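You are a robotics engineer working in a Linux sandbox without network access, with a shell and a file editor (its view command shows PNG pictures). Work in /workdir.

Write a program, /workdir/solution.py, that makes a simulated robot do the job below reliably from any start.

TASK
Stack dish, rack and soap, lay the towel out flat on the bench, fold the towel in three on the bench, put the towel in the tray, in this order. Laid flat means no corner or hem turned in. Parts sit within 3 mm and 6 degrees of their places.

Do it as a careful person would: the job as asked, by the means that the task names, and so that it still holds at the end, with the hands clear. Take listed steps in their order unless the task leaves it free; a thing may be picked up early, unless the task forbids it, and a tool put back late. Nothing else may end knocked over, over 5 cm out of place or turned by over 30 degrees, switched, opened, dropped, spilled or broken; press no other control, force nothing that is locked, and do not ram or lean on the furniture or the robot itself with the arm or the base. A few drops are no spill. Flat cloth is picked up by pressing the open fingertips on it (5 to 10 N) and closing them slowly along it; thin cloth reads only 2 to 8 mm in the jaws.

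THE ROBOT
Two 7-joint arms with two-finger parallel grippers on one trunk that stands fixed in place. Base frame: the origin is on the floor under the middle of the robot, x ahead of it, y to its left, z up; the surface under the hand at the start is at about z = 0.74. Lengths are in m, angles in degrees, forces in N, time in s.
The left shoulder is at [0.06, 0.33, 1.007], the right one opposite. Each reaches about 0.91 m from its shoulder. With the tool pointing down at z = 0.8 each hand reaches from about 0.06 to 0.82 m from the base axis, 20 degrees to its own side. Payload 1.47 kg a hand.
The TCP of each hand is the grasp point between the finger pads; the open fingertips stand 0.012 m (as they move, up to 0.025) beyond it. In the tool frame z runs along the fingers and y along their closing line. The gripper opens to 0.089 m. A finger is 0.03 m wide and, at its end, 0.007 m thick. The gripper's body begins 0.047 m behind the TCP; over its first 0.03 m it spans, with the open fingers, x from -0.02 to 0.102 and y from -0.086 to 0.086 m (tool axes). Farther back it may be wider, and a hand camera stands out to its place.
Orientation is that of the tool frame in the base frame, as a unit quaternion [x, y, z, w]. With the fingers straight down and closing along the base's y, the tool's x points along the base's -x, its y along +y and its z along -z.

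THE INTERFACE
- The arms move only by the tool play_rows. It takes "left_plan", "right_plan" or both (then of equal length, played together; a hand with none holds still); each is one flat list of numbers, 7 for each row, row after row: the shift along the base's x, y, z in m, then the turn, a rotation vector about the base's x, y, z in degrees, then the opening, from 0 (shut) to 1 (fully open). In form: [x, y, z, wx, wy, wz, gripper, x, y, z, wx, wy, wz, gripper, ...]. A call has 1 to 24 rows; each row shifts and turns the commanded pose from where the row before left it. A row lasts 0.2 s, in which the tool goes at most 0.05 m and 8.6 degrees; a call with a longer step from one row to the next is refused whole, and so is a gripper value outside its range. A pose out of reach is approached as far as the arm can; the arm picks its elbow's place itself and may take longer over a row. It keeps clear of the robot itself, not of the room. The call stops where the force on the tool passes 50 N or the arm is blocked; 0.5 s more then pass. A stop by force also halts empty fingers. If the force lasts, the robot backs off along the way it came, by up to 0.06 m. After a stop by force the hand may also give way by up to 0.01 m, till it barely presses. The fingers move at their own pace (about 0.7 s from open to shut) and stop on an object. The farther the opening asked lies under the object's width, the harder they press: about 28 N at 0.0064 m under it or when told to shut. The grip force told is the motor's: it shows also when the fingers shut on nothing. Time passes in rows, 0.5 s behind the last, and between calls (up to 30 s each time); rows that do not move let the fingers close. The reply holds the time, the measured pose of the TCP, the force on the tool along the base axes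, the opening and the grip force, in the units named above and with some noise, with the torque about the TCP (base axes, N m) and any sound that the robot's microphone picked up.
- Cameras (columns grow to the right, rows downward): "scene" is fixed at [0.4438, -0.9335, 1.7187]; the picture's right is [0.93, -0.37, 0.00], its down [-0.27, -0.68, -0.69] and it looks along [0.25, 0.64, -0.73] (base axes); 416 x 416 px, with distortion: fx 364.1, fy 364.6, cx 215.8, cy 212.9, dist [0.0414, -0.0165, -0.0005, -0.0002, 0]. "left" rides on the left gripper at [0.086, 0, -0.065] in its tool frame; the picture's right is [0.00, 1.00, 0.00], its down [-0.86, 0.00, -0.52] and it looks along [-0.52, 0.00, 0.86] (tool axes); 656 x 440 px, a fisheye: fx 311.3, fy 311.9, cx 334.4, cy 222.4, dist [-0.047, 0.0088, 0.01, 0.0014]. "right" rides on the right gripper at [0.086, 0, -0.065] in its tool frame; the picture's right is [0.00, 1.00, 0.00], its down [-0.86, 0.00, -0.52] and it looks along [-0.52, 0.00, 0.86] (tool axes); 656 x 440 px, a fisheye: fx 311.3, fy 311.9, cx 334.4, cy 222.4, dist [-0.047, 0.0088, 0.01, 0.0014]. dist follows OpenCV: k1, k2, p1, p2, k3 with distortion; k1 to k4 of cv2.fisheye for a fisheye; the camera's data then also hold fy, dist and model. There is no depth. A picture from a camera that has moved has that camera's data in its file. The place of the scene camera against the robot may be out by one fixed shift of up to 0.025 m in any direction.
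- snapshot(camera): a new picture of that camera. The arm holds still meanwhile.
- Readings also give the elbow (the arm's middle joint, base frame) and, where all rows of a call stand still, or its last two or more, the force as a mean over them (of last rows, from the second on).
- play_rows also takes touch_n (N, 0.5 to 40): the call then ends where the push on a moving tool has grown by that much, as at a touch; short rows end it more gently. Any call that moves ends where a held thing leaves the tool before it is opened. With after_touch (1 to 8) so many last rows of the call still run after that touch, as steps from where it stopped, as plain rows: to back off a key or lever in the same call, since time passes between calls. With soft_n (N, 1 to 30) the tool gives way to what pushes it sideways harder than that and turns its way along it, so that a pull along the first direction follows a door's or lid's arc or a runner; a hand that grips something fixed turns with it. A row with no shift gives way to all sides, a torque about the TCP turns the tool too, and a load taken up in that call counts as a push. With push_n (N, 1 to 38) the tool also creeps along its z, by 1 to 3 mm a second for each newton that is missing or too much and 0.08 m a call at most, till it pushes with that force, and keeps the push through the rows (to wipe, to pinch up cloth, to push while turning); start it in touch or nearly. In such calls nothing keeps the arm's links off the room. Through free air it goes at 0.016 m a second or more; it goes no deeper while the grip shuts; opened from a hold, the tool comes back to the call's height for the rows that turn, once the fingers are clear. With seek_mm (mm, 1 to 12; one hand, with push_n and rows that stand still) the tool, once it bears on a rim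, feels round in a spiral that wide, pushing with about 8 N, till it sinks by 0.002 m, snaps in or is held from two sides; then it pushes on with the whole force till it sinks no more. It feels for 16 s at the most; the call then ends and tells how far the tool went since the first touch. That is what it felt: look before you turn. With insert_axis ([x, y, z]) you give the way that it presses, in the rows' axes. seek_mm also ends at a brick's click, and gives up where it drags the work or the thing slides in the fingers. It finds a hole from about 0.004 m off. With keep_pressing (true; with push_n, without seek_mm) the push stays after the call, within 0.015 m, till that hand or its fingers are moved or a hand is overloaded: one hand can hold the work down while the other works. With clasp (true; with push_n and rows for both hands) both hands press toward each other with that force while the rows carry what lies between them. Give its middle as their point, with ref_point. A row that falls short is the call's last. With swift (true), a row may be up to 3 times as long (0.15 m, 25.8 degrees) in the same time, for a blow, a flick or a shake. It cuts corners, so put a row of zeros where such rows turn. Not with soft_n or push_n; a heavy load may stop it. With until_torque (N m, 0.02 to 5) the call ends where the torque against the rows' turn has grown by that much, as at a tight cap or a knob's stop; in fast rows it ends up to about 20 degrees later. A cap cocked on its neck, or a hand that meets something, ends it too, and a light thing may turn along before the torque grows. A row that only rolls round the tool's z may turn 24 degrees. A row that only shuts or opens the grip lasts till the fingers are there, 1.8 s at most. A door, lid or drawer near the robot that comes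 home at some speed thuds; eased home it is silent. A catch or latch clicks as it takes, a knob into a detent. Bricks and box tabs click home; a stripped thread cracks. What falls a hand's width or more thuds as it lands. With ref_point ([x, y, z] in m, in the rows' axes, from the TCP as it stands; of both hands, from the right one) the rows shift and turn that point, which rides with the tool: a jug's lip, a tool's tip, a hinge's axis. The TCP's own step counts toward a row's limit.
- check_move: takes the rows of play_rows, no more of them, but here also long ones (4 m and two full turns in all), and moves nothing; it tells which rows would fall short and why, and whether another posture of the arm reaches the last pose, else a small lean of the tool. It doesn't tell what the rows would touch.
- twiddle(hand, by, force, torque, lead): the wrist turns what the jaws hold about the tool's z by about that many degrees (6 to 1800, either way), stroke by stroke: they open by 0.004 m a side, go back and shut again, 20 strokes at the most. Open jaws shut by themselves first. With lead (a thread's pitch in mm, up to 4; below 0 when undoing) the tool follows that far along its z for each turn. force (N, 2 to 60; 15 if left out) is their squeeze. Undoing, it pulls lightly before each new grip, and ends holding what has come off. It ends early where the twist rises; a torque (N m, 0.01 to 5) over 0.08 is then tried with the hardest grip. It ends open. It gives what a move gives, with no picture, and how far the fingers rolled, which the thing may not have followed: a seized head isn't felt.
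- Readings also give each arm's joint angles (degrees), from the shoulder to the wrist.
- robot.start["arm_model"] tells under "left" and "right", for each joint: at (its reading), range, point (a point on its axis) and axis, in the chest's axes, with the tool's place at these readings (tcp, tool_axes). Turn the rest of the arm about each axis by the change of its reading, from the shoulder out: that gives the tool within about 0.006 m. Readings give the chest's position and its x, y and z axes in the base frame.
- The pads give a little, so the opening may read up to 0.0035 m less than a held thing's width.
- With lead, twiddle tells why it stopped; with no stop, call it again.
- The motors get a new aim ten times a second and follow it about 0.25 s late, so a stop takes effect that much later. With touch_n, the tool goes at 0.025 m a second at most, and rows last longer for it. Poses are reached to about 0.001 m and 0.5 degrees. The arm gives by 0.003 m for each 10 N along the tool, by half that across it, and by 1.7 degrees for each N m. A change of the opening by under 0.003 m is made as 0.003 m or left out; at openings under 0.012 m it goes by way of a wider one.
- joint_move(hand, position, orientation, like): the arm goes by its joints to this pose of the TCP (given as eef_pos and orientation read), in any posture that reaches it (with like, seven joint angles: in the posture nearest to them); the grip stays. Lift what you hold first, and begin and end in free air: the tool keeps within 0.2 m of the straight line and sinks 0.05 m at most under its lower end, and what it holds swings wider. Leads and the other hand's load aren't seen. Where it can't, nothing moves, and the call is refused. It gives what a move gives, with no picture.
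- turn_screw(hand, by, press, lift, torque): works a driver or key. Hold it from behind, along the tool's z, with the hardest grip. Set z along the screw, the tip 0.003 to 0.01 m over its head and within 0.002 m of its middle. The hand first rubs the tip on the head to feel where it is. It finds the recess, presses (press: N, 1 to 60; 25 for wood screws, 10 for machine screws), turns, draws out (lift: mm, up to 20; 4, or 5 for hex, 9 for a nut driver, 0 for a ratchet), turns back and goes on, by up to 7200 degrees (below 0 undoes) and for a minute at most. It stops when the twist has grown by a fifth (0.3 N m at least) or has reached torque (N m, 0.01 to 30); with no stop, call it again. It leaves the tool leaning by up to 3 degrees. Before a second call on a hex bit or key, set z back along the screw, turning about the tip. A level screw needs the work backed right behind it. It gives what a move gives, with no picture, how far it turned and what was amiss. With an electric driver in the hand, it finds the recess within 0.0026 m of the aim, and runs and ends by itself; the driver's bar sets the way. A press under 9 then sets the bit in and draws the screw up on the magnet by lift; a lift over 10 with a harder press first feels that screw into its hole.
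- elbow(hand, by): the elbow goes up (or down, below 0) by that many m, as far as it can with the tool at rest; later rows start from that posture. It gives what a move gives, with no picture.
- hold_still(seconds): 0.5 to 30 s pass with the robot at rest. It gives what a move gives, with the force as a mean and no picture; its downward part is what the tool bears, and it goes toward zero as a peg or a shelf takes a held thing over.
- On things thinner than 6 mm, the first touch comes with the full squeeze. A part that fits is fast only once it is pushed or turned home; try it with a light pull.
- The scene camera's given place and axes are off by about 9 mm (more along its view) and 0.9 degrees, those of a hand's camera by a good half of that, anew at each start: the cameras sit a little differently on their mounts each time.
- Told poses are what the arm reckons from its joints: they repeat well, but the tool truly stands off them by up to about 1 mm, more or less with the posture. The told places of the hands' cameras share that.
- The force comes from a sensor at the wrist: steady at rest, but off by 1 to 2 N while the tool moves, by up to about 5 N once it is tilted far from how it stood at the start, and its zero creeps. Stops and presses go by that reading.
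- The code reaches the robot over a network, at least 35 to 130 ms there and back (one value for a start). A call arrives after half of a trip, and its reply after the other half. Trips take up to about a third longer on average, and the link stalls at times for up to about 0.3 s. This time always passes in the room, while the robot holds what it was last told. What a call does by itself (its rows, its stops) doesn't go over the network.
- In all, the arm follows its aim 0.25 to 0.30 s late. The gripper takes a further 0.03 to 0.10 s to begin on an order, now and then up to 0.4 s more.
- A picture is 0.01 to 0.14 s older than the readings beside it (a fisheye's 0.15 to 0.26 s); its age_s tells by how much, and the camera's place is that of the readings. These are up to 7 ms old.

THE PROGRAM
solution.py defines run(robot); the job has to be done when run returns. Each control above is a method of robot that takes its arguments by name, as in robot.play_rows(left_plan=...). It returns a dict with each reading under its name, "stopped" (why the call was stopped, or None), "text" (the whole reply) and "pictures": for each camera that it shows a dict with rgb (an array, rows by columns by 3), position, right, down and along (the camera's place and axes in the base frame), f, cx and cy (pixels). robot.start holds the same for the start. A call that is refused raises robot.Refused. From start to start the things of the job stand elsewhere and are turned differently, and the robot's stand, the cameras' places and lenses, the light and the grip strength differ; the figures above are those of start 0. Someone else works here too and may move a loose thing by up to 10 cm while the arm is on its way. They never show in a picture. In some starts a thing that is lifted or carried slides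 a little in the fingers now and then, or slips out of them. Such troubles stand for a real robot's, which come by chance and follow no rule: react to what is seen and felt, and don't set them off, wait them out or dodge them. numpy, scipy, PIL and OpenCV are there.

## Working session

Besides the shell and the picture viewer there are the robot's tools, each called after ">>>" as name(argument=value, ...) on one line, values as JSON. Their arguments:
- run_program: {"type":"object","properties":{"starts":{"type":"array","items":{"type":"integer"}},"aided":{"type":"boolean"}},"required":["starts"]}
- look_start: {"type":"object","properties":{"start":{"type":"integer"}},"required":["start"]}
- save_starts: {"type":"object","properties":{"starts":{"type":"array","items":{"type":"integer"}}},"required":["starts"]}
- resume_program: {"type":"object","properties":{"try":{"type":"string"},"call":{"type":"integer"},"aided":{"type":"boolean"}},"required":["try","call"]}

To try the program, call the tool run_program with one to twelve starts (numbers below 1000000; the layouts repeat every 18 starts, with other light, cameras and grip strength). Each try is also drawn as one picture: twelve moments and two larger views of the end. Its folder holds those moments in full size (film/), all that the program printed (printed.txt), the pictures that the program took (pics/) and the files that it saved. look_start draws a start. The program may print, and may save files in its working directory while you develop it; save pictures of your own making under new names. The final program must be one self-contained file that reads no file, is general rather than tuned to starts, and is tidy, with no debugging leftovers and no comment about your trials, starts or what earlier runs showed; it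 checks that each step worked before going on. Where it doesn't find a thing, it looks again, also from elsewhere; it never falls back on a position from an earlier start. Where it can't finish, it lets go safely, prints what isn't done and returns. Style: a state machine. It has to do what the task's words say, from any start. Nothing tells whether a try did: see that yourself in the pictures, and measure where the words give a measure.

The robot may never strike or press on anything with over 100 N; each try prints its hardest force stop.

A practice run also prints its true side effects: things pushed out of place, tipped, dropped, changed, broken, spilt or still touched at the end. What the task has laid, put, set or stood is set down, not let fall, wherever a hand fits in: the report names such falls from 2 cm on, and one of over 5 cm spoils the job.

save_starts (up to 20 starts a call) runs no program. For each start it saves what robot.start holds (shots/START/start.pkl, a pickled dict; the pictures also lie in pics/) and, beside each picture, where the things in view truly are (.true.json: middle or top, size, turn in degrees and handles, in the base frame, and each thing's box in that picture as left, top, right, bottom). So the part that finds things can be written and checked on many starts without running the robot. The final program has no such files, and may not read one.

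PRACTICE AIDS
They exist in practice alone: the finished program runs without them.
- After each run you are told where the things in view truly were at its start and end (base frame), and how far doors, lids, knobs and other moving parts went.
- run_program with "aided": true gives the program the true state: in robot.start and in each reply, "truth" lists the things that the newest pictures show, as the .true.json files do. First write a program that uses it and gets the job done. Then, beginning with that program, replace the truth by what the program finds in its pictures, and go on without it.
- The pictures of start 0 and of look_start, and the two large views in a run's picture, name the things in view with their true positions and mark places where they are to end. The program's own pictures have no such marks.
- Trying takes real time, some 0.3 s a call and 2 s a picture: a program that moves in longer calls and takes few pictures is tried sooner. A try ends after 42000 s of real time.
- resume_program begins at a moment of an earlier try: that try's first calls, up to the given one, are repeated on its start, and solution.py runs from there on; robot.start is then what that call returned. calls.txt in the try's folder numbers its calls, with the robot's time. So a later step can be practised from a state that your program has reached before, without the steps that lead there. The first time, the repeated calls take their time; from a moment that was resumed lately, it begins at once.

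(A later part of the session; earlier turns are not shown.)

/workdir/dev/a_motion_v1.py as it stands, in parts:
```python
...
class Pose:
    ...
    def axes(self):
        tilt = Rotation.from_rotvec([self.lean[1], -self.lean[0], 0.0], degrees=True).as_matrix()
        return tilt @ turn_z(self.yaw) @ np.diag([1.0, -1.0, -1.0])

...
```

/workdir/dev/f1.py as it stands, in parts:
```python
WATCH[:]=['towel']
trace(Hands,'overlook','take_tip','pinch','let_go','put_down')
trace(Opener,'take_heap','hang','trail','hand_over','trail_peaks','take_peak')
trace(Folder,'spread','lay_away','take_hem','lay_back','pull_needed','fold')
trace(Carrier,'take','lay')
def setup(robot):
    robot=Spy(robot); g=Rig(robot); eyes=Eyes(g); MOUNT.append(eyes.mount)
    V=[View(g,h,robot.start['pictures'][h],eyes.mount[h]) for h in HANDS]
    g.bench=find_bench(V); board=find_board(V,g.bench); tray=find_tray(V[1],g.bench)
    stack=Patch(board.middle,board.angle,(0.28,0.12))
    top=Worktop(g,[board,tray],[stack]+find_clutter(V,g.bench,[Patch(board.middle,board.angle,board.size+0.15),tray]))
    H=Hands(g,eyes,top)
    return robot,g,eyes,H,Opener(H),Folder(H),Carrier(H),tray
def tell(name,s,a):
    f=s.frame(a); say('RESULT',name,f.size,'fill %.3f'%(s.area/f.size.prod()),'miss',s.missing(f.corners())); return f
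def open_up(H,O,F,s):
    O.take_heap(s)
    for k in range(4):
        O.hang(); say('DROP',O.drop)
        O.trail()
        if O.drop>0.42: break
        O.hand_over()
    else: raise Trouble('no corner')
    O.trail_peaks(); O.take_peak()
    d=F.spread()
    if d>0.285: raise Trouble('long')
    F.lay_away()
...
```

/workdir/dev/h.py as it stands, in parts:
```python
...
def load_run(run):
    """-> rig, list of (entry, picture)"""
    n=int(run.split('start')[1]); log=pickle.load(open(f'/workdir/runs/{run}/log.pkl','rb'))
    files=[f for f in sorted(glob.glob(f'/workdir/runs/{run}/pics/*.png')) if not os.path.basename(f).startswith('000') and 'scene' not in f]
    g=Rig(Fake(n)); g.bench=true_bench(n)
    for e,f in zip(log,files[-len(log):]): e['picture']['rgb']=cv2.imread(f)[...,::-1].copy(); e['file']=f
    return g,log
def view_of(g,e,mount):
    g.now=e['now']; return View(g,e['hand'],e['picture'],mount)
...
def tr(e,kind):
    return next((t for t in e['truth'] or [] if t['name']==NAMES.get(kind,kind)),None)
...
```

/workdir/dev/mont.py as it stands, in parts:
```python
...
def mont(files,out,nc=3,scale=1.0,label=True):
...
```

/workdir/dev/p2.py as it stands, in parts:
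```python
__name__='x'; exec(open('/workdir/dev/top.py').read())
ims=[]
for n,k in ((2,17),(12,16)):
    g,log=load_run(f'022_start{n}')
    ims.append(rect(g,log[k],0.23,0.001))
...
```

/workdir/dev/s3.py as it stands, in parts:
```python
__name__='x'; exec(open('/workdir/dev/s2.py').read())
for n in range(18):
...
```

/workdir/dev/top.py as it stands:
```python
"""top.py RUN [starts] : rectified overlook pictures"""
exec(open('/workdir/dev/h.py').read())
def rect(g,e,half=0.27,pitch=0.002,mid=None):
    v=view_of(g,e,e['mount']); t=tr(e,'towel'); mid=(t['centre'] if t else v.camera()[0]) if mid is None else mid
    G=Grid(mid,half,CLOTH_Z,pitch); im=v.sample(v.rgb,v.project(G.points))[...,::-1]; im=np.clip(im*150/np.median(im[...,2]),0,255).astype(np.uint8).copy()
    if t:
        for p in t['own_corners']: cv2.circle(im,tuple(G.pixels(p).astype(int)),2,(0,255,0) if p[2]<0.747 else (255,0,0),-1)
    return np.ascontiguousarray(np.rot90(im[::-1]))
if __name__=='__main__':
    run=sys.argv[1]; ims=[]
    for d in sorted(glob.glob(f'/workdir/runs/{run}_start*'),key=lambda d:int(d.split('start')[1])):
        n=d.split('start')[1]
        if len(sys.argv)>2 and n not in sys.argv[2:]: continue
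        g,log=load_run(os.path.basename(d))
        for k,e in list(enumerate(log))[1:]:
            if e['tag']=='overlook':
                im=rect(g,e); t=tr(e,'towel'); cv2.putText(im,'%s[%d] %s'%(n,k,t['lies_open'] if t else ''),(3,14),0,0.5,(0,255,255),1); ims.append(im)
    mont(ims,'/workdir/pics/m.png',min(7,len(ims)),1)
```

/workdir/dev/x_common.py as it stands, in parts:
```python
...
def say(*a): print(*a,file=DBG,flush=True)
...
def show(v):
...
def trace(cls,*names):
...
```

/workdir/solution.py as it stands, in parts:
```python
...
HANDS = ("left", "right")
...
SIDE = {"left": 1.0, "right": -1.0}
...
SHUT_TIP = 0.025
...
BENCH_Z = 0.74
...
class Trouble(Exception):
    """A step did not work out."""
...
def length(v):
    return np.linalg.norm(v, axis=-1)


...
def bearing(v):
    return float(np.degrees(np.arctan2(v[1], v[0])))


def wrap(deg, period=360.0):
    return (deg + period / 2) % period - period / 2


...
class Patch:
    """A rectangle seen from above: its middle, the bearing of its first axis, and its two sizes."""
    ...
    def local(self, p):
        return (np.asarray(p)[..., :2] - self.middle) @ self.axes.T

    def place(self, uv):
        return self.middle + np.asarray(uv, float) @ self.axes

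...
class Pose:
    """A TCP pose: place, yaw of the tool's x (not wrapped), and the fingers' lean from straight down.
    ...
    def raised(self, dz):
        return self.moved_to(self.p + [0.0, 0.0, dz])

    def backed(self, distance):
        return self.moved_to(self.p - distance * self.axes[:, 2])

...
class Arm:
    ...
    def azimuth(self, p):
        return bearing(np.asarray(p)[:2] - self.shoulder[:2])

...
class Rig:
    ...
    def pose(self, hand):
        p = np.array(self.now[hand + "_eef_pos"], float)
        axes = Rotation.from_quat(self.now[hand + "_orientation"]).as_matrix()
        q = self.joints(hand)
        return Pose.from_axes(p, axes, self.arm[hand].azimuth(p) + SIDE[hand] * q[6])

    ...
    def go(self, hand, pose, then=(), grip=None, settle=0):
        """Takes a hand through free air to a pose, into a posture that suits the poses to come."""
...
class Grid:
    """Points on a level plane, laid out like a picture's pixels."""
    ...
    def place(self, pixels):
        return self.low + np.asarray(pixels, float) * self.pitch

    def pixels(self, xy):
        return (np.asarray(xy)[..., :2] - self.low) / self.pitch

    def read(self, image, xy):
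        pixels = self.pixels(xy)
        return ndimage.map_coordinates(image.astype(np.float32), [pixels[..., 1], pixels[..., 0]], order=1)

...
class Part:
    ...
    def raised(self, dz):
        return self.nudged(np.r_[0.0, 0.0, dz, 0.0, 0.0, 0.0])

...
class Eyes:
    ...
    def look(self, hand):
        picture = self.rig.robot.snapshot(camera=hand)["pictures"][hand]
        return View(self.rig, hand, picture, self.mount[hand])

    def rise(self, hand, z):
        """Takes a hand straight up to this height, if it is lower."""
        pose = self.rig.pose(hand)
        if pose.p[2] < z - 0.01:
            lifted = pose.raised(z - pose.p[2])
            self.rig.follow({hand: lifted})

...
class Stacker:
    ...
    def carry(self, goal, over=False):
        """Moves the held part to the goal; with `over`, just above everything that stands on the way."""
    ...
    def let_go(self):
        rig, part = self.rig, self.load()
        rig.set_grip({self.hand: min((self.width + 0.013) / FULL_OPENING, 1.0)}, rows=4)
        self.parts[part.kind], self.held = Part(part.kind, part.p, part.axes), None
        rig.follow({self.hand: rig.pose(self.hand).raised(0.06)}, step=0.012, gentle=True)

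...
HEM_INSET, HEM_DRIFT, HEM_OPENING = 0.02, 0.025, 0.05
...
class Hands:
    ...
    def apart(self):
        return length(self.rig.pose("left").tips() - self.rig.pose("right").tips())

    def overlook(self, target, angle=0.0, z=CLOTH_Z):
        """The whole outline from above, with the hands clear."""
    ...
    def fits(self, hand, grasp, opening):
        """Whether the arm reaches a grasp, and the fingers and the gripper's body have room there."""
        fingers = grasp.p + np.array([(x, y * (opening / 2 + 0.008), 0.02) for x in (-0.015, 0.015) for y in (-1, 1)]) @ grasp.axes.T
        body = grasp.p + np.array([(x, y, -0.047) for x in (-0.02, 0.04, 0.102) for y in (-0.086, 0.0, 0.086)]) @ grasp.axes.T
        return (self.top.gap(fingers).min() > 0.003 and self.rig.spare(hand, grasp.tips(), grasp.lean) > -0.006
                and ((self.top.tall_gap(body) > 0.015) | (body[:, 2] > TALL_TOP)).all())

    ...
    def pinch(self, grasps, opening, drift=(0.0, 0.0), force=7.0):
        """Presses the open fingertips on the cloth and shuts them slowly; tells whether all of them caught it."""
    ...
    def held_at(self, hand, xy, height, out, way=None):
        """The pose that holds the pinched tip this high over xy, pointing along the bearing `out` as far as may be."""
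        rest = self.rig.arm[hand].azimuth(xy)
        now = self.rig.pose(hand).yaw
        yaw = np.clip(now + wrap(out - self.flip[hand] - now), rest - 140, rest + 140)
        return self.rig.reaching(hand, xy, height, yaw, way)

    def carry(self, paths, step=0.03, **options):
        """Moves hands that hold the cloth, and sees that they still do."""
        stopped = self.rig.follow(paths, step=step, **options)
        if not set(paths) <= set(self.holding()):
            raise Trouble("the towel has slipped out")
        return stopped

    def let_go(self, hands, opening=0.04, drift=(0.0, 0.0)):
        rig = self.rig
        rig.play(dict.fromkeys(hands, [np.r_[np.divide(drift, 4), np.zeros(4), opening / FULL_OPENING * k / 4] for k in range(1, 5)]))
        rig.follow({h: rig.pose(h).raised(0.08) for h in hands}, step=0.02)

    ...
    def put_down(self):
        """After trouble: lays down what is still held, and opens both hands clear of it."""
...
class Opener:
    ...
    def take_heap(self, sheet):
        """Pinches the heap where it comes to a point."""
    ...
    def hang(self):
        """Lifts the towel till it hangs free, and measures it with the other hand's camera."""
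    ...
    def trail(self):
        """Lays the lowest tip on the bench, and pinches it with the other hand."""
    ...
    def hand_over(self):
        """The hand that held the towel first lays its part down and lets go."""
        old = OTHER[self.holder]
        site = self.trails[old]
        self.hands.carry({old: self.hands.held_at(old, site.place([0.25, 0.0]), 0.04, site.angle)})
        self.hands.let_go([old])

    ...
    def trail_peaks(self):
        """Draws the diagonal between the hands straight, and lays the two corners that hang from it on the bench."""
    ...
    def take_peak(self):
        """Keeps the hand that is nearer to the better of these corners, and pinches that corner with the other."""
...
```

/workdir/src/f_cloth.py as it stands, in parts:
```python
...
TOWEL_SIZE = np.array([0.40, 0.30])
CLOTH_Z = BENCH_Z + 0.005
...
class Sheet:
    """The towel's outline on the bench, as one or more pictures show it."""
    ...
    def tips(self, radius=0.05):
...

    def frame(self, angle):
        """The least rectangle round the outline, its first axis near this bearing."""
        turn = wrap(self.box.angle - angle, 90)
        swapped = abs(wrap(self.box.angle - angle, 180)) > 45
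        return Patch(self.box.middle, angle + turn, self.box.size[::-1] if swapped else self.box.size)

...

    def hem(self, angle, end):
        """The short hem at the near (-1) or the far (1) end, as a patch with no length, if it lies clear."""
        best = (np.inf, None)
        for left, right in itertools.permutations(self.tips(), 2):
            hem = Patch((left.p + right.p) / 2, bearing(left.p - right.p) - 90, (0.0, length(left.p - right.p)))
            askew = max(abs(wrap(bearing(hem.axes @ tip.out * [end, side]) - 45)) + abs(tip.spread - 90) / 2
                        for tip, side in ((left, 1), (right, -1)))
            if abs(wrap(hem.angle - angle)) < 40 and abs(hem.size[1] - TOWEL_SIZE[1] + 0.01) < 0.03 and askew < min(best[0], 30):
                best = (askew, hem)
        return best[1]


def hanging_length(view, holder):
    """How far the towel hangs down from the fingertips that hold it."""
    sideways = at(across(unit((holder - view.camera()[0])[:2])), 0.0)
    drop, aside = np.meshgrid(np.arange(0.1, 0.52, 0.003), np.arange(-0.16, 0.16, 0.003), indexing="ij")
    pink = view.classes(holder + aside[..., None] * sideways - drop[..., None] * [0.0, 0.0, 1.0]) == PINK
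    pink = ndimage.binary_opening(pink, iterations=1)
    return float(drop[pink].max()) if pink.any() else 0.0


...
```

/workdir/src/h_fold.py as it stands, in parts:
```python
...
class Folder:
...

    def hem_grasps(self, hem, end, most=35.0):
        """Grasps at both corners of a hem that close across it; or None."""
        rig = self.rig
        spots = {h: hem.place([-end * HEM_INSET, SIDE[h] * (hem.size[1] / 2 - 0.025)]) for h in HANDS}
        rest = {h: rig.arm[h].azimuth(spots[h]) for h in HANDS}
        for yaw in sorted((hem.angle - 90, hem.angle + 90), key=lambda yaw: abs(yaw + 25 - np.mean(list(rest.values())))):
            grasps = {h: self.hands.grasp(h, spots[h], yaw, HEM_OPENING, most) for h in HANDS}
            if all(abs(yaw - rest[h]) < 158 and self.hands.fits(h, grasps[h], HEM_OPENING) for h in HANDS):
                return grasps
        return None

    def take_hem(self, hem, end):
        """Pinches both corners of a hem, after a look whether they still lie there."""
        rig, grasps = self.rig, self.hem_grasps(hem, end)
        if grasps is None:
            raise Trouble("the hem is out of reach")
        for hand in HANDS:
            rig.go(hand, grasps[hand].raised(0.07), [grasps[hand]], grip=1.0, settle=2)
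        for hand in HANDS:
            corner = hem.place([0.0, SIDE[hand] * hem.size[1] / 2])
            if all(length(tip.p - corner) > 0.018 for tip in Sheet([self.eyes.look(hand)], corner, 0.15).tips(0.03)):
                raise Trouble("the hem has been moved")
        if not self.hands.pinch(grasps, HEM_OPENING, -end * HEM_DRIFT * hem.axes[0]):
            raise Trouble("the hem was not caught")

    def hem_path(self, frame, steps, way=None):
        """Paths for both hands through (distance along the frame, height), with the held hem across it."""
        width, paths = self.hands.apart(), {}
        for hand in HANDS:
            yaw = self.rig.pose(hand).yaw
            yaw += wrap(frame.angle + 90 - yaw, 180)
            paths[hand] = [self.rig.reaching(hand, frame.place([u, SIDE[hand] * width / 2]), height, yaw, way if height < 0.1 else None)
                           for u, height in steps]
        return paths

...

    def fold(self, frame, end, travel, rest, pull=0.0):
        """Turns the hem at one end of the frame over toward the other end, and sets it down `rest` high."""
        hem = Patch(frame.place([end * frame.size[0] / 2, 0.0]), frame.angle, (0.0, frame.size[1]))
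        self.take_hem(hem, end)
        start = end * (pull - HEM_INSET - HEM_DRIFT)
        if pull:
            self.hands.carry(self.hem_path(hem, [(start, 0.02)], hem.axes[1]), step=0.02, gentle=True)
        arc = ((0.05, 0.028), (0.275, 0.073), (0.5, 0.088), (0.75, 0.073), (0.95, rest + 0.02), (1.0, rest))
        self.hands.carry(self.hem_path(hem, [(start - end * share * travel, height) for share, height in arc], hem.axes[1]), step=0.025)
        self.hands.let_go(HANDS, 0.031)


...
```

View /workdir/pics/m.png

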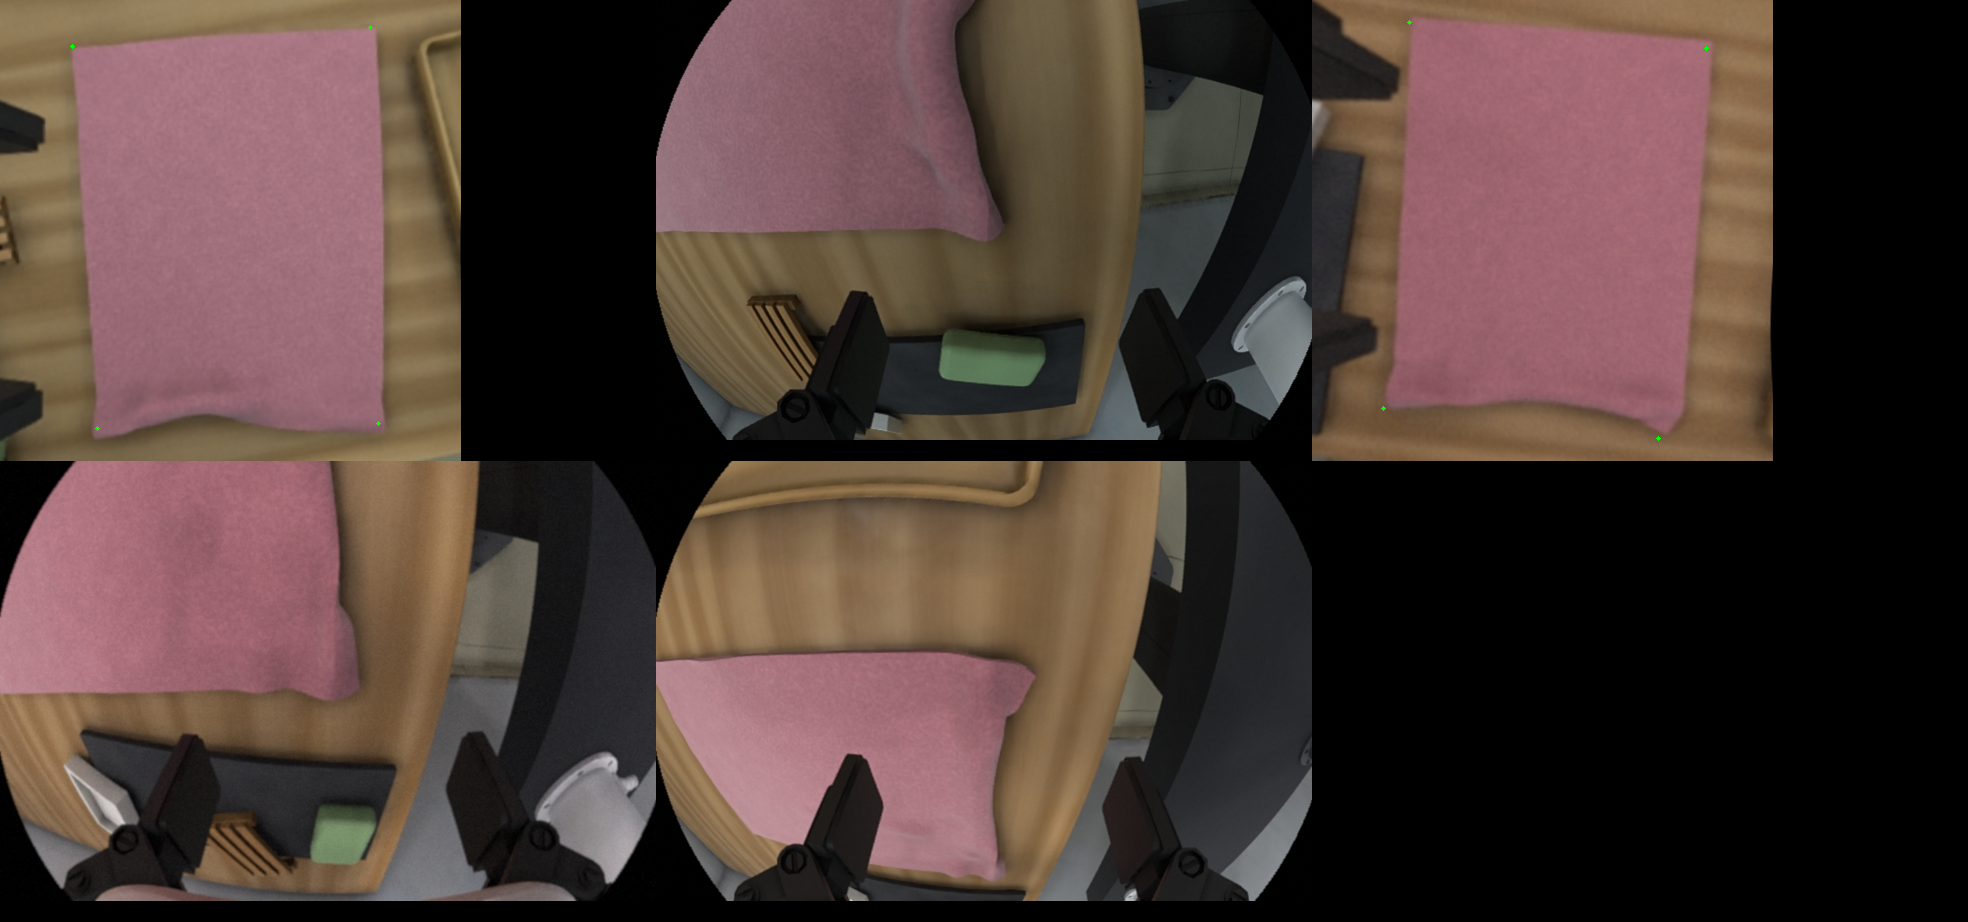

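```bash
cd /workdir; python3 - <<'E'
p='src/f_cloth.py'; s=open(p).read()
a=s.index("    def hem(self, angle, end):"); b=s.index("def hanging_length")
s=s[:a]+'''    def edge(self, angle, end):
        """The widest straight piece of the outline at the near (-1) or the far (1) end, as a patch with no length."""
        outline = self.grid.place(np.argwhere(self.mask & ~ndimage.binary_erosion(self.mask))[:, ::-1])

        def front(turn):
            frame = Patch((0, 0), angle + turn, (0, 0))
            uv = frame.local(outline)
            span = uv[end * uv[:, 0] > (end * uv[:, 0]).max() - 0.014, 1]
            ends = [frame.place([end * (end * uv[np.abs(uv[:, 1] - v + 0.025 * side) < 0.015, 0]).max(initial=-9.0), v])
                    for v, side in ((span.max(), 1), (span.min(), -1))]
            return np.ptp(span), ends

        width, (left, right) = max(map(front, range(-36, 37, 2)), key=lambda found: found[0])
        return Patch((left + right) / 2, angle + wrap(bearing(left - right) - 90 - angle), (0.0, width))


'''+s[b:]
open(p,'w').write(s)
p='src/h_fold.py'; s=open(p).read()
a=s.index("    def hem_grasps("); b=s.index("    def hem_path(")
s=s[:a]+'''    def hem_grasps(self, hem, end, most=35.0):
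        """Grasps at both ends of a hem that close across it; or None."""
        rig = self.rig
        width = hem.size[1] - (0.05 if hem.size[1] > 0.27 else 0.06)
        spots = {h: hem.place([-end * HEM_INSET, SIDE[h] * width / 2]) for h in HANDS}
        for turns, least in (((-90, -90), 0.2), ((90, -90), 0.135), ((90, 90), 0.2)):
            grasps = {h: self.hands.grasp(h, spots[h], hem.angle + turn, HEM_OPENING, most) for h, turn in zip(HANDS, turns)}
            if width > least and all(abs(grasp.yaw - rig.arm[h].azimuth(spots[h])) < 158 and self.hands.fits(h, grasp, HEM_OPENING)
                                     for h, grasp in grasps.items()):
                return grasps
        return None

    def take_hem(self, sheet, hem, end):
        """Pinches both ends of a hem, after a look whether the towel still lies as it did."""
        rig, grasps = self.rig, self.hem_grasps(hem, end)
        if grasps is None:
            raise Trouble("the hem is out of reach")
        for hand in HANDS:
            self.eyes.rise(hand, BENCH_Z + 0.1)
            rig.go(hand, grasps[hand].raised(0.07), [grasps[hand]], grip=1.0, settle=2)
        if Sheet([self.eyes.look(h) for h in HANDS], hem.middle, 0.22).strays_from(sheet) > 0.022:
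            raise Trouble("the towel has been moved")
        if not self.hands.pinch(grasps, HEM_OPENING, -end * HEM_DRIFT * hem.axes[0]):
            raise Trouble("the hem was not caught")

'''+s[b:]
s=s.replace('''    def fold(self, frame, end, travel, rest, pull=0.0):
        """Turns the hem at one end of the frame over toward the other end, and sets it down `rest` high."""
        hem = Patch(frame.place([end * frame.size[0] / 2, 0.0]), frame.angle, (0.0, frame.size[1]))
        self.take_hem(hem, end)''','''    def fold(self, sheet, frame, end, travel, rest, pull=0.0):
        """Turns the hem at one end of the frame over toward the other end, and sets it down `rest` high."""
        hem = Patch(frame.place([end * frame.size[0] / 2, 0.0]), frame.angle, (0.0, frame.size[1]))
        self.take_hem(sheet, hem, end)''')
open(p,'w').write(s)
p='src/f_cloth.py'; s=open(p).read()
s=s.replace('''    def frame(self, angle):''','''    def strays_from(self, other):
        """How far this outline is off an earlier one, leaving aside the worst twentieth."""
        rim = self.mask & ~ndimage.binary_erosion(self.mask) & ndimage.binary_erosion(self.seen, iterations=4)
        depth = ndimage.distance_transform_edt(other.mask) + ndimage.distance_transform_edt(~other.mask)
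        return np.percentile(other.grid.read(depth * other.grid.pitch, self.grid.points[rim]), 95) if rim.any() else np.inf

    def frame(self, angle):''')
open(p,'w').write(s)
s=open('dev/f1.py').read()
open('dev/f0.py','w').write(s[:s.index('def open_up')].replace("trace(Hands,","trace(Sheet,'strays_from','edge')\ntrace(Hands,"))
E
cat > dev/f2.py <<'E'
def towel(l): return next((t for t in l.get('truth',[]) if t['name']=='towel'),None)
def scene(robot,name):
    t=towel(robot.snapshot(camera='scene'))
    if t:
        c=np.array(t['own_corners']); k=np.argsort(c[:,2] if name[0]=='h' else c[:,0])[:2]
        say('RESULT',name,'%.2f'%t['lies_open'],'w%.2f'%length(c[k[0]]-c[k[1]]))
def cposes(H,u,width,height,out,fwd,inw):
    site=H.site; P={}
    for h in HANDS:
        p=H.held_at(h,site.place([u,SIDE[h]*width/2]),height,site.angle+SIDE[h]*out)
        lean=p.lean+site.axes[0]*max(fwd*np.clip((u+0.45)/0.4,0,1)-p.lean@site.axes[0],0)-SIDE[h]*site.axes[1]*inw
        P[h]=Pose(p.tips(),p.yaw,lean).backed(SHUT_TIP)
    return P
def tent(robot,H,v):
    g=H.rig
    P=cposes(H,-0.15,min(H.apart(),0.19),0.43,*v)
    H.carry({h:[g.pose(h).raised(0.03),P[h]] for h in HANDS},gentle=True,settle=2)
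    H.carry(cposes(H,-0.15,0.3,0.43,*v),step=0.004,touch_n=3); w=H.apart()
    if w>0.285: raise Trouble('long')
    scene(robot,'h%d/%.3f'%(v[0],w))
    S=[cposes(H,u,w-0.004,z,*v) for u,z in ((-0.25,0.43),(-0.235,0.36),(0.11,0.055),(0.165,0.012))]
    H.carry({h:[P[h] for P in S] for h in HANDS},gentle=True)
    scene(robot,'L')
def passB(F,rest,op,drift):
    H,site=F.hands,F.site
    H.carry(F.hem_path(site,((-0.14,0.12),(-0.2,0.36),(-0.25,0.43)),site.axes[1]),gentle=True,settle=4)
    H.carry(F.hem_path(site,((-0.24,0.37),(0.09,0.06),(0.15,0.035),(0.15,rest)),site.axes[1]),gentle=True)
    H.let_go(HANDS,op,drift*site.axes[0])
def passA(F,back,op,drift):
    H,site=F.hands,F.site
    H.carry(F.hem_path(site,((-0.1,0.12),(0.12,0.33),(0.235,0.42)),site.axes[1]),gentle=True,settle=4)
    H.carry(F.hem_path(site,((0.225,0.35),(-0.08,0.07),(-0.15-back,0.045),(-0.15,0.006)),site.axes[1]),gentle=True)
    H.let_go(HANDS,op,-drift*site.axes[0])
@guarded
def run(robot):
    par=int(robot.start['left_eef_pos'][0]*1e4)%2
    robot,g,eyes,H,O,F,C,tray=setup(robot); a=H.site.angle
    try:
        O.take_heap(H.overlook(H.site.middle,a))
        for k in range(4):
            O.hang(); say('DROP',O.drop)
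            O.trail()
            if O.drop>0.42: break
            O.hand_over()
        else: raise Trouble('no corner')
        O.trail_peaks(); O.take_peak()
        V=[(130,0,0),(90,0,0),(45,35,0),(10,35,15)]
        for v in (V if par else V[::-1])+[(80,0,0)]: tent(robot,H,v)
        H.let_go(HANDS,0.06)
        for name,f,*args in [('B1',passB,0.011,0.031,0.0),('B2',passB,0.007,0.05,0.025),('A1',passA,0.0,0.05,0.025),('B3',passB,0.02,0.06,0.0),('A2',passA,0.025,0.06,0.0),('',None)]:
            s=H.overlook(H.site.middle,a); tell('',s,a); hem=s.edge(a,-1)
            if not name: break
            say('STATE',name,); F.take_hem(s,hem,-1); f(F,*args)
    except Trouble as e:
        print('trouble',e); H.put_down()
E
cat > dev/mk.sh <<'E'
#!/bin/bash
# usage: mk.sh experiment.py ... -> solution.py
cd /workdir; cat src/[a-y]_*.py dev/x_common.py "$@" > solution.py; python3 -c "import ast;ast.parse(open('solution.py').read())"
E
dev/mk.sh dev/f0.py dev/f2.py
cat > dev/p3.py <<'E'
__name__='x'; exec(open('/workdir/dev/top.py').read()); exec(open('/workdir/dev/s2.py').read().split('\n',1)[1])
ims=[]
for n,k in ((0,13),(1,13),(2,14),(2,18),(4,13),(6,13),(7,13),(7,23),(12,13),(12,17),(16,13),(9,14)):
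    g,log=load_run(f'022_start{n}'); e=log[k]; t=tr(e,'towel')
    s=Sheet([view_of(g,e,e['mount'])],t['centre'],0.4); hem=s.edge(0,-1)
    im=rect(g,e); G=Grid(t['centre'],0.27,CLOTH_Z,0.002); H_=im.shape[0]
    for side in (1,-1):
        x,y=G.pixels(hem.place([0,side*hem.size[1]/2])); cv2.circle(im,(int(H_-1-y),int(H_-1-x)),4,(0,0,255),1)
    _,H,F,C,T=setup(n); Gr=F.hem_grasps(hem,-1)
    print(n,k,hem.size[1].round(3),round(hem.angle),Gr and [round(p.yaw) for p in Gr.values()],end=' ')
    if k+2<len(log) and log[k+1]['tag']=='take_hem': print('stray',Sheet([view_of(g,x,x['mount']) for x in log[k+1:k+3]],hem.middle,0.22).strays_from(s),end='')
    print(); ims.append(im)
mont(ims,'/workdir/pics/m.png',6,1)
E
python3 dev/p3.py
```

```text
0 13 0.252 0 [90, -90] 
1 13 0.25 -2 [88, -92] 
2 14 0.178 3 None stray 0.009906326
2 18 0.29 1 [-89, -89] 
4 13 0.21 -1 [89, -91] 
6 13 0.166 6 None 
7 13 0.254 14 [104, -76] 
7 23 0.194 13 None 
12 13 0.257 7 [97, -83] stray 0.013436517
12 17 0.292 -6 [-96, -96] stray 0.012269323
16 13 0.206 1 [91, -89] 
9 14 0.197 6 [96, -84] 
```

View /workdir/pics/m.png

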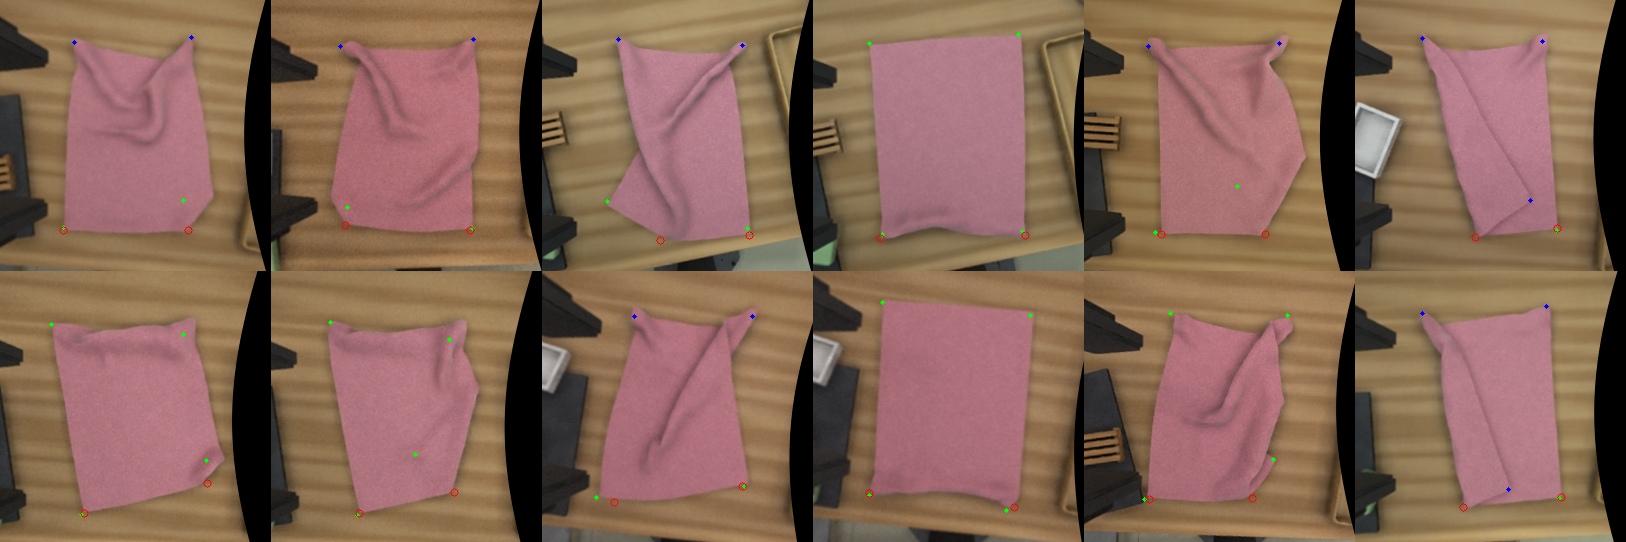

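```bash
cd /workdir; python3 - <<'E'
p='src/f_cloth.py'; s=open(p).read()
s=s.replace('''    def edge(self, angle, end):''','''    def hem(self, angle, end):
        """The short hem at the near (-1) or the far (1) end, as a patch with no length, if both its corners show."""
        best = (30.0, None)
        for left, right in itertools.permutations(self.tips(), 2):
            hem = Patch((left.p + right.p) / 2, bearing(left.p - right.p) - 90, (0.0, length(left.p - right.p)))
            hem.angle = angle + wrap(hem.angle - angle)
            askew = max(abs(wrap(bearing(hem.axes @ tip.out * [end, side]) - 45)) + abs(tip.spread - 90) / 2
                        for tip, side in ((left, 1), (right, -1)))
            if abs(hem.angle - angle) < 40 and abs(hem.size[1] - TOWEL_SIZE[1] + 0.01) < 0.03 and askew < best[0]:
                best = (askew, hem)
        return best[1]

    def edge(self, angle, end):''')
open(p,'w').write(s)
E
sed -i 's/hem=s.edge(a,-1)/hem=s.hem(a,-1) or s.edge(a,-1)/' dev/f2.py; sed -i "s/trace(Sheet,'strays_from','edge')/trace(Sheet,'strays_from','edge','hem')/" dev/f0.py; dev/mk.sh dev/f0.py dev/f2.py
```

```text
(no output)
```

>>> run_program(starts=[0,1,2,4,6,7,8,9,10,12], aided=true)

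```text
start 0: the program ran to its end; ended at 314 s after 146 calls; force stops 0; side effects: none; picture: runs/023_start0/film.png
truly, at the start (base frame, m): white soap dish middle [0.648, 0.344, 0.762], turned 146.0 degrees; slatted soap rack middle [0.499, 0.274, 0.762], turned -81.0 degrees; green soap middle [0.407, 0.263, 0.765], turned -87.0 degrees; towel middle [0.526, 0.056, 0.764], its own corners [[0.499, -0.046, 0.743], [0.585, 0.03, 0.743], [0.617, 0.137, 0.743], [0.449, 0.002, 0.772]], 21% lying open; bench top [0.699, -0.065, 0.74], turned -94.0 degrees; tray inside top [0.519, -0.361, 0.745], turned -104.0 degrees; small black work board middle [0.511, 0.275, 0.746], turned -83.0 degrees; tray middle [0.519, -0.361, 0.754], turned -104.0 degrees
truly, at the end (base frame, m): white soap dish middle [0.648, 0.344, 0.762], turned 146.0 degrees; slatted soap rack middle [0.499, 0.274, 0.762], turned -81.0 degrees; green soap middle [0.407, 0.263, 0.765], turned -87.0 degrees; towel middle [0.567, -0.038, 0.747], its own corners [[0.765, 0.094, 0.743], [0.707, -0.174, 0.752], [0.41, -0.191, 0.745], [0.369, 0.101, 0.744]], 82% lying open; bench top [0.699, -0.065, 0.74], turned -94.0 degrees; tray inside top [0.519, -0.361, 0.745], turned -104.0 degrees; tray middle [0.519, -0.361, 0.754], turned -104.0 degrees; small black work board middle [0.511, 0.275, 0.746], turned -83.0 degrees
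trouble the towel has been moved

start 1: the program ran to its end; ended at 421 s after 190 calls; force stops 0; side effects: none; picture: runs/023_start1/film.png
truly, at the start (base frame, m): white soap dish middle [0.473, 0.37, 0.763], turned -91.0 degrees; slatted soap rack middle [0.371, 0.372, 0.762], turned -89.0 degrees; green soap middle [0.273, 0.317, 0.765], turned -173.0 degrees; towel middle [0.47, 0.044, 0.764], its own corners [[0.491, -0.057, 0.743], [0.532, 0.046, 0.743], [0.497, 0.182, 0.743], [0.455, -0.027, 0.8]], 22% lying open; bench top [0.637, 0.022, 0.74], turned -87.0 degrees; tray inside top [0.487, -0.32, 0.745], turned -95.0 degrees; small black work board middle [0.383, 0.371, 0.746], turned -91.0 degrees; tray middle [0.487, -0.32, 0.754], turned -95.0 degrees
truly, at the end (base frame, m): white soap dish middle [0.473, 0.37, 0.763], turned -91.0 degrees; slatted soap rack middle [0.371, 0.372, 0.762], turned -89.0 degrees; green soap middle [0.273, 0.317, 0.765], turned -173.0 degrees; towel middle [0.471, 0.039, 0.744], its own corners [[0.339, -0.109, 0.743], [0.334, 0.184, 0.743], [0.658, 0.19, 0.751], [0.666, -0.107, 0.744]], 91% lying open; bench top [0.637, 0.022, 0.74], turned -87.0 degrees; tray inside top [0.487, -0.32, 0.745], turned -95.0 degrees; tray middle [0.487, -0.32, 0.754], turned -95.0 degrees

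start 2: the program ran to its end; ended at 225 s after 99 calls; force stops 0; side effects: none; picture: runs/023_start2/film.png
truly, at the start (base frame, m): white soap dish middle [0.583, 0.5, 0.762], turned -2.0 degrees; slatted soap rack middle [0.602, 0.347, 0.756], turned 103.0 degrees; green soap middle [0.411, 0.318, 0.765], turned 172.0 degrees; towel middle [0.575, 0.139, 0.767], its own corners [[0.577, 0.049, 0.743], [0.642, 0.133, 0.743], [0.635, 0.26, 0.743], [0.564, 0.068, 0.788]], 20% lying open; bench top [0.749, 0.095, 0.74], turned -78.0 degrees; tray inside top [0.637, -0.241, 0.745], turned -76.0 degrees; small black work board middle [0.462, 0.394, 0.746], turned -78.0 degrees; tray middle [0.637, -0.241, 0.754], turned -76.0 degrees
truly, at the end (base frame, m): white soap dish middle [0.583, 0.5, 0.762], turned -2.0 degrees; slatted soap rack middle [0.602, 0.347, 0.756], turned 103.0 degrees; green soap middle [0.411, 0.318, 0.765], turned 172.0 degrees; towel middle [0.636, 0.074, 0.749], its own corners [[0.417, -0.007, 0.743], [0.53, 0.19, 0.745], [0.774, 0.217, 0.743], [0.793, -0.06, 0.75]], 58% lying open; bench top [0.749, 0.095, 0.74], turned -78.0 degrees; tray inside top [0.637, -0.241, 0.745], turned -76.0 degrees; tray middle [0.637, -0.241, 0.754], turned -76.0 degrees
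trouble the hem is out of reach

start 4: the program ran to its end; ended at 240 s after 111 calls; force stops 0; side effects: none; picture: runs/023_start4/film.png
truly, at the start (base frame, m): white soap dish middle [0.567, 0.298, 0.763], turned -174.0 degrees; slatted soap rack middle [0.556, 0.164, 0.756], turned -94.0 degrees; green soap middle [0.344, 0.207, 0.765], turned -88.0 degrees; towel middle [0.455, -0.039, 0.764], its own corners [[0.434, -0.144, 0.743], [0.516, -0.063, 0.743], [0.536, 0.065, 0.743], [0.388, -0.096, 0.771]], 21% lying open; bench top [0.668, -0.126, 0.74], turned -92.0 degrees; tray inside top [0.481, -0.457, 0.745], turned -79.0 degrees; small black work board middle [0.448, 0.218, 0.746], turned -84.0 degrees
truly, at the end (base frame, m): white soap dish middle [0.567, 0.298, 0.763], turned -174.0 degrees; slatted soap rack middle [0.556, 0.164, 0.756], turned -94.0 degrees; green soap middle [0.344, 0.207, 0.765], turned -88.0 degrees; towel middle [0.557, -0.09, 0.748], its own corners [[0.707, -0.229, 0.743], [0.714, 0.049, 0.743], [0.363, 0.047, 0.743], [0.399, -0.227, 0.743]], 81% lying open; bench top [0.668, -0.126, 0.74], turned -92.0 degrees; tray inside top [0.481, -0.457, 0.745], turned -79.0 degrees; small black work board middle [0.448, 0.218, 0.746], turned -84.0 degrees; tray middle [0.481, -0.457, 0.754], turned -79.0 degrees
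trouble the towel has been moved

start 6: the program ran to its end; ended at 184 s after 86 calls; force stops 0; side effects: none; picture: runs/023_start6/film.png
truly, at the start (base frame, m): white soap dish middle [0.531, 0.143, 0.763], turned -22.0 degrees; slatted soap rack middle [0.422, 0.283, 0.756], turned -79.0 degrees; green soap middle [0.318, 0.286, 0.765], turned 127.0 degrees; towel middle [0.51, -0.123, 0.765], its own corners [[0.484, -0.221, 0.743], [0.57, -0.147, 0.743], [0.599, -0.031, 0.743], [0.438, -0.18, 0.777]], 21% lying open; bench top [0.65, -0.137, 0.74], turned -91.0 degrees; tray inside top [0.452, -0.421, 0.745], turned -95.0 degrees; small black work board middle [0.419, 0.217, 0.746], turned -93.0 degrees; tray middle [0.452, -0.421, 0.754], turned -95.0 degrees
truly, at the end (base frame, m): white soap dish middle [0.531, 0.143, 0.763], turned -22.0 degrees; slatted soap rack middle [0.422, 0.283, 0.756], turned -79.0 degrees; green soap middle [0.318, 0.286, 0.765], turned 127.0 degrees; towel middle [0.467, -0.076, 0.753], its own corners [[0.409, -0.238, 0.743], [0.381, 0.051, 0.743], [0.545, 0.039, 0.756], [0.532, -0.196, 0.775]], 39% lying open; bench top [0.65, -0.137, 0.74], turned -91.0 degrees; tray inside top [0.452, -0.421, 0.745], turned -95.0 degrees; small black work board middle [0.419, 0.217, 0.746], turned -93.0 degrees; tray middle [0.452, -0.421, 0.754], turned -95.0 degrees
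trouble a move was stopped: stopped in row 15 (left hand): the arm was blocked (forearm on something outside); the commanded pose is now the measured one

start 7: the program ran to its end; ended at 131 s after 64 calls; force stops 0; side effects: guest towel is still touched; picture: runs/023_start7/film.png
truly, at the start (base frame, m): white soap dish middle [0.575, 0.317, 0.763], turned 42.0 degrees; slatted soap rack middle [0.359, 0.312, 0.756], turned 63.0 degrees; green soap middle [0.36, 0.203, 0.765], turned -12.0 degrees; towel middle [0.511, -0.093, 0.765], its own corners [[0.526, -0.189, 0.743], [0.572, -0.091, 0.743], [0.552, 0.028, 0.743], [0.51, -0.167, 0.802]], 21% lying open; bench top [0.657, -0.114, 0.74], turned -93.0 degrees; tray inside top [0.482, -0.408, 0.745], turned -89.0 degrees; small black work board middle [0.46, 0.246, 0.746], turned -83.0 degrees; tray middle [0.482, -0.408, 0.754], turned -89.0 degrees
truly, at the end (base frame, m): white soap dish middle [0.575, 0.317, 0.763], turned 42.0 degrees; slatted soap rack middle [0.359, 0.312, 0.756], turned 63.0 degrees; green soap middle [0.36, 0.203, 0.765], turned -12.0 degrees; towel middle [0.358, -0.123, 0.766], its own corners [[0.383, -0.251, 0.85], [0.441, -0.187, 0.753], [0.378, 0.054, 0.743], [0.299, -0.034, 0.743]], 30% lying open; bench top [0.657, -0.114, 0.74], turned -93.0 degrees; tray inside top [0.482, -0.408, 0.745], turned -89.0 degrees; tray middle [0.482, -0.408, 0.754], turned -89.0 degrees; small black work board middle [0.46, 0.246, 0.746], turned -83.0 degrees
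trouble a move was stopped: stopped in row 3 (left hand): the held thing left the tool; the commanded pose is now the measured one
CRASH Trouble('a move fell short')

start 8: the program ran to its end; ended at 188 s after 89 calls; force stops 0; side effects: none; picture: runs/023_start8/film.png
truly, at the start (base frame, m): white soap dish middle [0.494, 0.271, 0.763], turned -79.0 degrees; slatted soap rack middle [0.394, 0.252, 0.762], turned -77.0 degrees; green soap middle [0.303, 0.235, 0.765], turned -83.0 degrees; towel middle [0.407, -0.033, 0.762], its own corners [[0.403, -0.127, 0.743], [0.475, -0.049, 0.744], [0.493, 0.046, 0.743], [0.294, -0.061, 0.743]], 24% lying open; bench top [0.601, -0.115, 0.74], turned -92.0 degrees; tray inside top [0.418, -0.43, 0.745], turned -83.0 degrees; small black work board middle [0.406, 0.254, 0.746], turned -79.0 degrees; tray middle [0.418, -0.43, 0.754], turned -83.0 degrees
truly, at the end (base frame, m): white soap dish middle [0.494, 0.271, 0.763], turned -79.0 degrees; slatted soap rack middle [0.394, 0.252, 0.762], turned -77.0 degrees; green soap middle [0.303, 0.235, 0.765], turned -83.0 degrees; towel middle [0.459, -0.014, 0.757], its own corners [[0.469, -0.074, 0.743], [0.553, -0.079, 0.743], [0.438, 0.0, 0.783], [0.493, -0.031, 0.783]], 29% lying open; bench top [0.601, -0.115, 0.74], turned -92.0 degrees; tray inside top [0.418, -0.43, 0.745], turned -83.0 degrees; small black work board middle [0.406, 0.254, 0.746], turned -79.0 degrees; tray middle [0.418, -0.43, 0.754], turned -83.0 degrees
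trouble no corner

start 9: the program ran to its end; ended at 223 s after 105 calls; force stops 0; side effects: none; picture: runs/023_start9/film.png
truly, at the start (base frame, m): white soap dish middle [0.559, 0.327, 0.763], turned 97.0 degrees; slatted soap rack middle [0.438, 0.323, 0.756], turned 87.0 degrees; green soap middle [0.396, 0.213, 0.765], turned 157.0 degrees; towel middle [0.546, -0.005, 0.766], its own corners [[0.549, -0.098, 0.743], [0.607, -0.011, 0.743], [0.591, 0.107, 0.743], [0.545, -0.061, 0.799]], 19% lying open; bench top [0.686, -0.065, 0.74], turned -86.0 degrees; tray inside top [0.53, -0.371, 0.745], turned -103.0 degrees; small black work board middle [0.444, 0.281, 0.746], turned -86.0 degrees; tray middle [0.53, -0.371, 0.754], turned -103.0 degrees
truly, at the end (base frame, m): white soap dish middle [0.559, 0.327, 0.763], turned 97.0 degrees; slatted soap rack middle [0.438, 0.323, 0.756], turned 87.0 degrees; green soap middle [0.396, 0.213, 0.765], turned 157.0 degrees; towel middle [0.578, -0.033, 0.747], its own corners [[0.72, -0.163, 0.743], [0.747, 0.115, 0.743], [0.369, 0.074, 0.743], [0.504, -0.085, 0.743]], 72% lying open; bench top [0.686, -0.065, 0.74], turned -86.0 degrees; tray inside top [0.53, -0.371, 0.745], turned -103.0 degrees; tray middle [0.53, -0.371, 0.754], turned -103.0 degrees; small black work board middle [0.444, 0.281, 0.746], turned -86.0 degrees
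trouble the hem is out of reach

start 10: the program ran to its end; ended at 226 s after 104 calls; force stops 0; side effects: none; picture: runs/023_start10/film.png
truly, at the start (base frame, m): white soap dish middle [0.57, 0.351, 0.763], turned 54.0 degrees; slatted soap rack middle [0.437, 0.317, 0.762], turned -93.0 degrees; green soap middle [0.344, 0.324, 0.765], turned -99.0 degrees; towel middle [0.488, 0.053, 0.768], its own corners [[0.48, -0.036, 0.743], [0.553, 0.04, 0.744], [0.564, 0.17, 0.743], [0.463, -0.019, 0.793]], 20% lying open; bench top [0.689, -0.054, 0.74], turned -87.0 degrees; tray inside top [0.523, -0.447, 0.745], turned -95.0 degrees; small black work board middle [0.449, 0.316, 0.746], turned -95.0 degrees
truly, at the end (base frame, m): white soap dish middle [0.57, 0.351, 0.763], turned 54.0 degrees; slatted soap rack middle [0.437, 0.317, 0.762], turned -93.0 degrees; green soap middle [0.344, 0.324, 0.765], turned -99.0 degrees; towel middle [0.631, -0.111, 0.751], its own corners [[0.474, -0.196, 0.743], [0.543, -0.187, 0.744], [0.756, 0.096, 0.758], [0.503, -0.044, 0.743]], 45% lying open; bench top [0.689, -0.054, 0.74], turned -87.0 degrees; tray inside top [0.523, -0.447, 0.745], turned -95.0 degrees; tray middle [0.523, -0.447, 0.754], turned -95.0 degrees
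trouble the hem is out of reach

start 12: the program ran to its end; ended at 414 s after 188 calls; force stops 0; side effects: none; picture: runs/023_start12/film.png
truly, at the start (base frame, m): white soap dish middle [0.602, 0.281, 0.762], turned 72.0 degrees; slatted soap rack middle [0.443, 0.323, 0.762], turned -78.0 degrees; green soap middle [0.348, 0.292, 0.765], turned -103.0 degrees; towel middle [0.433, -0.014, 0.766], its own corners [[0.418, -0.109, 0.743], [0.492, -0.032, 0.744], [0.506, 0.105, 0.743], [0.411, -0.082, 0.798]], 20% lying open; bench top [0.638, -0.116, 0.74], turned -96.0 degrees; tray inside top [0.452, -0.358, 0.745], turned -103.0 degrees; small black work board middle [0.451, 0.275, 0.746], turned -99.0 degrees; tray middle [0.452, -0.358, 0.754], turned -103.0 degrees
truly, at the end (base frame, m): white soap dish middle [0.602, 0.281, 0.762], turned 72.0 degrees; slatted soap rack middle [0.443, 0.323, 0.762], turned -78.0 degrees; green soap middle [0.348, 0.292, 0.765], turned -103.0 degrees; towel middle [0.465, -0.005, 0.744], its own corners [[0.322, -0.14, 0.743], [0.347, 0.149, 0.744], [0.666, 0.127, 0.749], [0.642, -0.166, 0.743]], 90% lying open; bench top [0.638, -0.116, 0.74], turned -96.0 degrees; tray inside top [0.452, -0.358, 0.745], turned -103.0 degrees; tray middle [0.452, -0.358, 0.754], turned -103.0 degrees; small black work board middle [0.451, 0.275, 0.746], turned -99.0 degrees
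```

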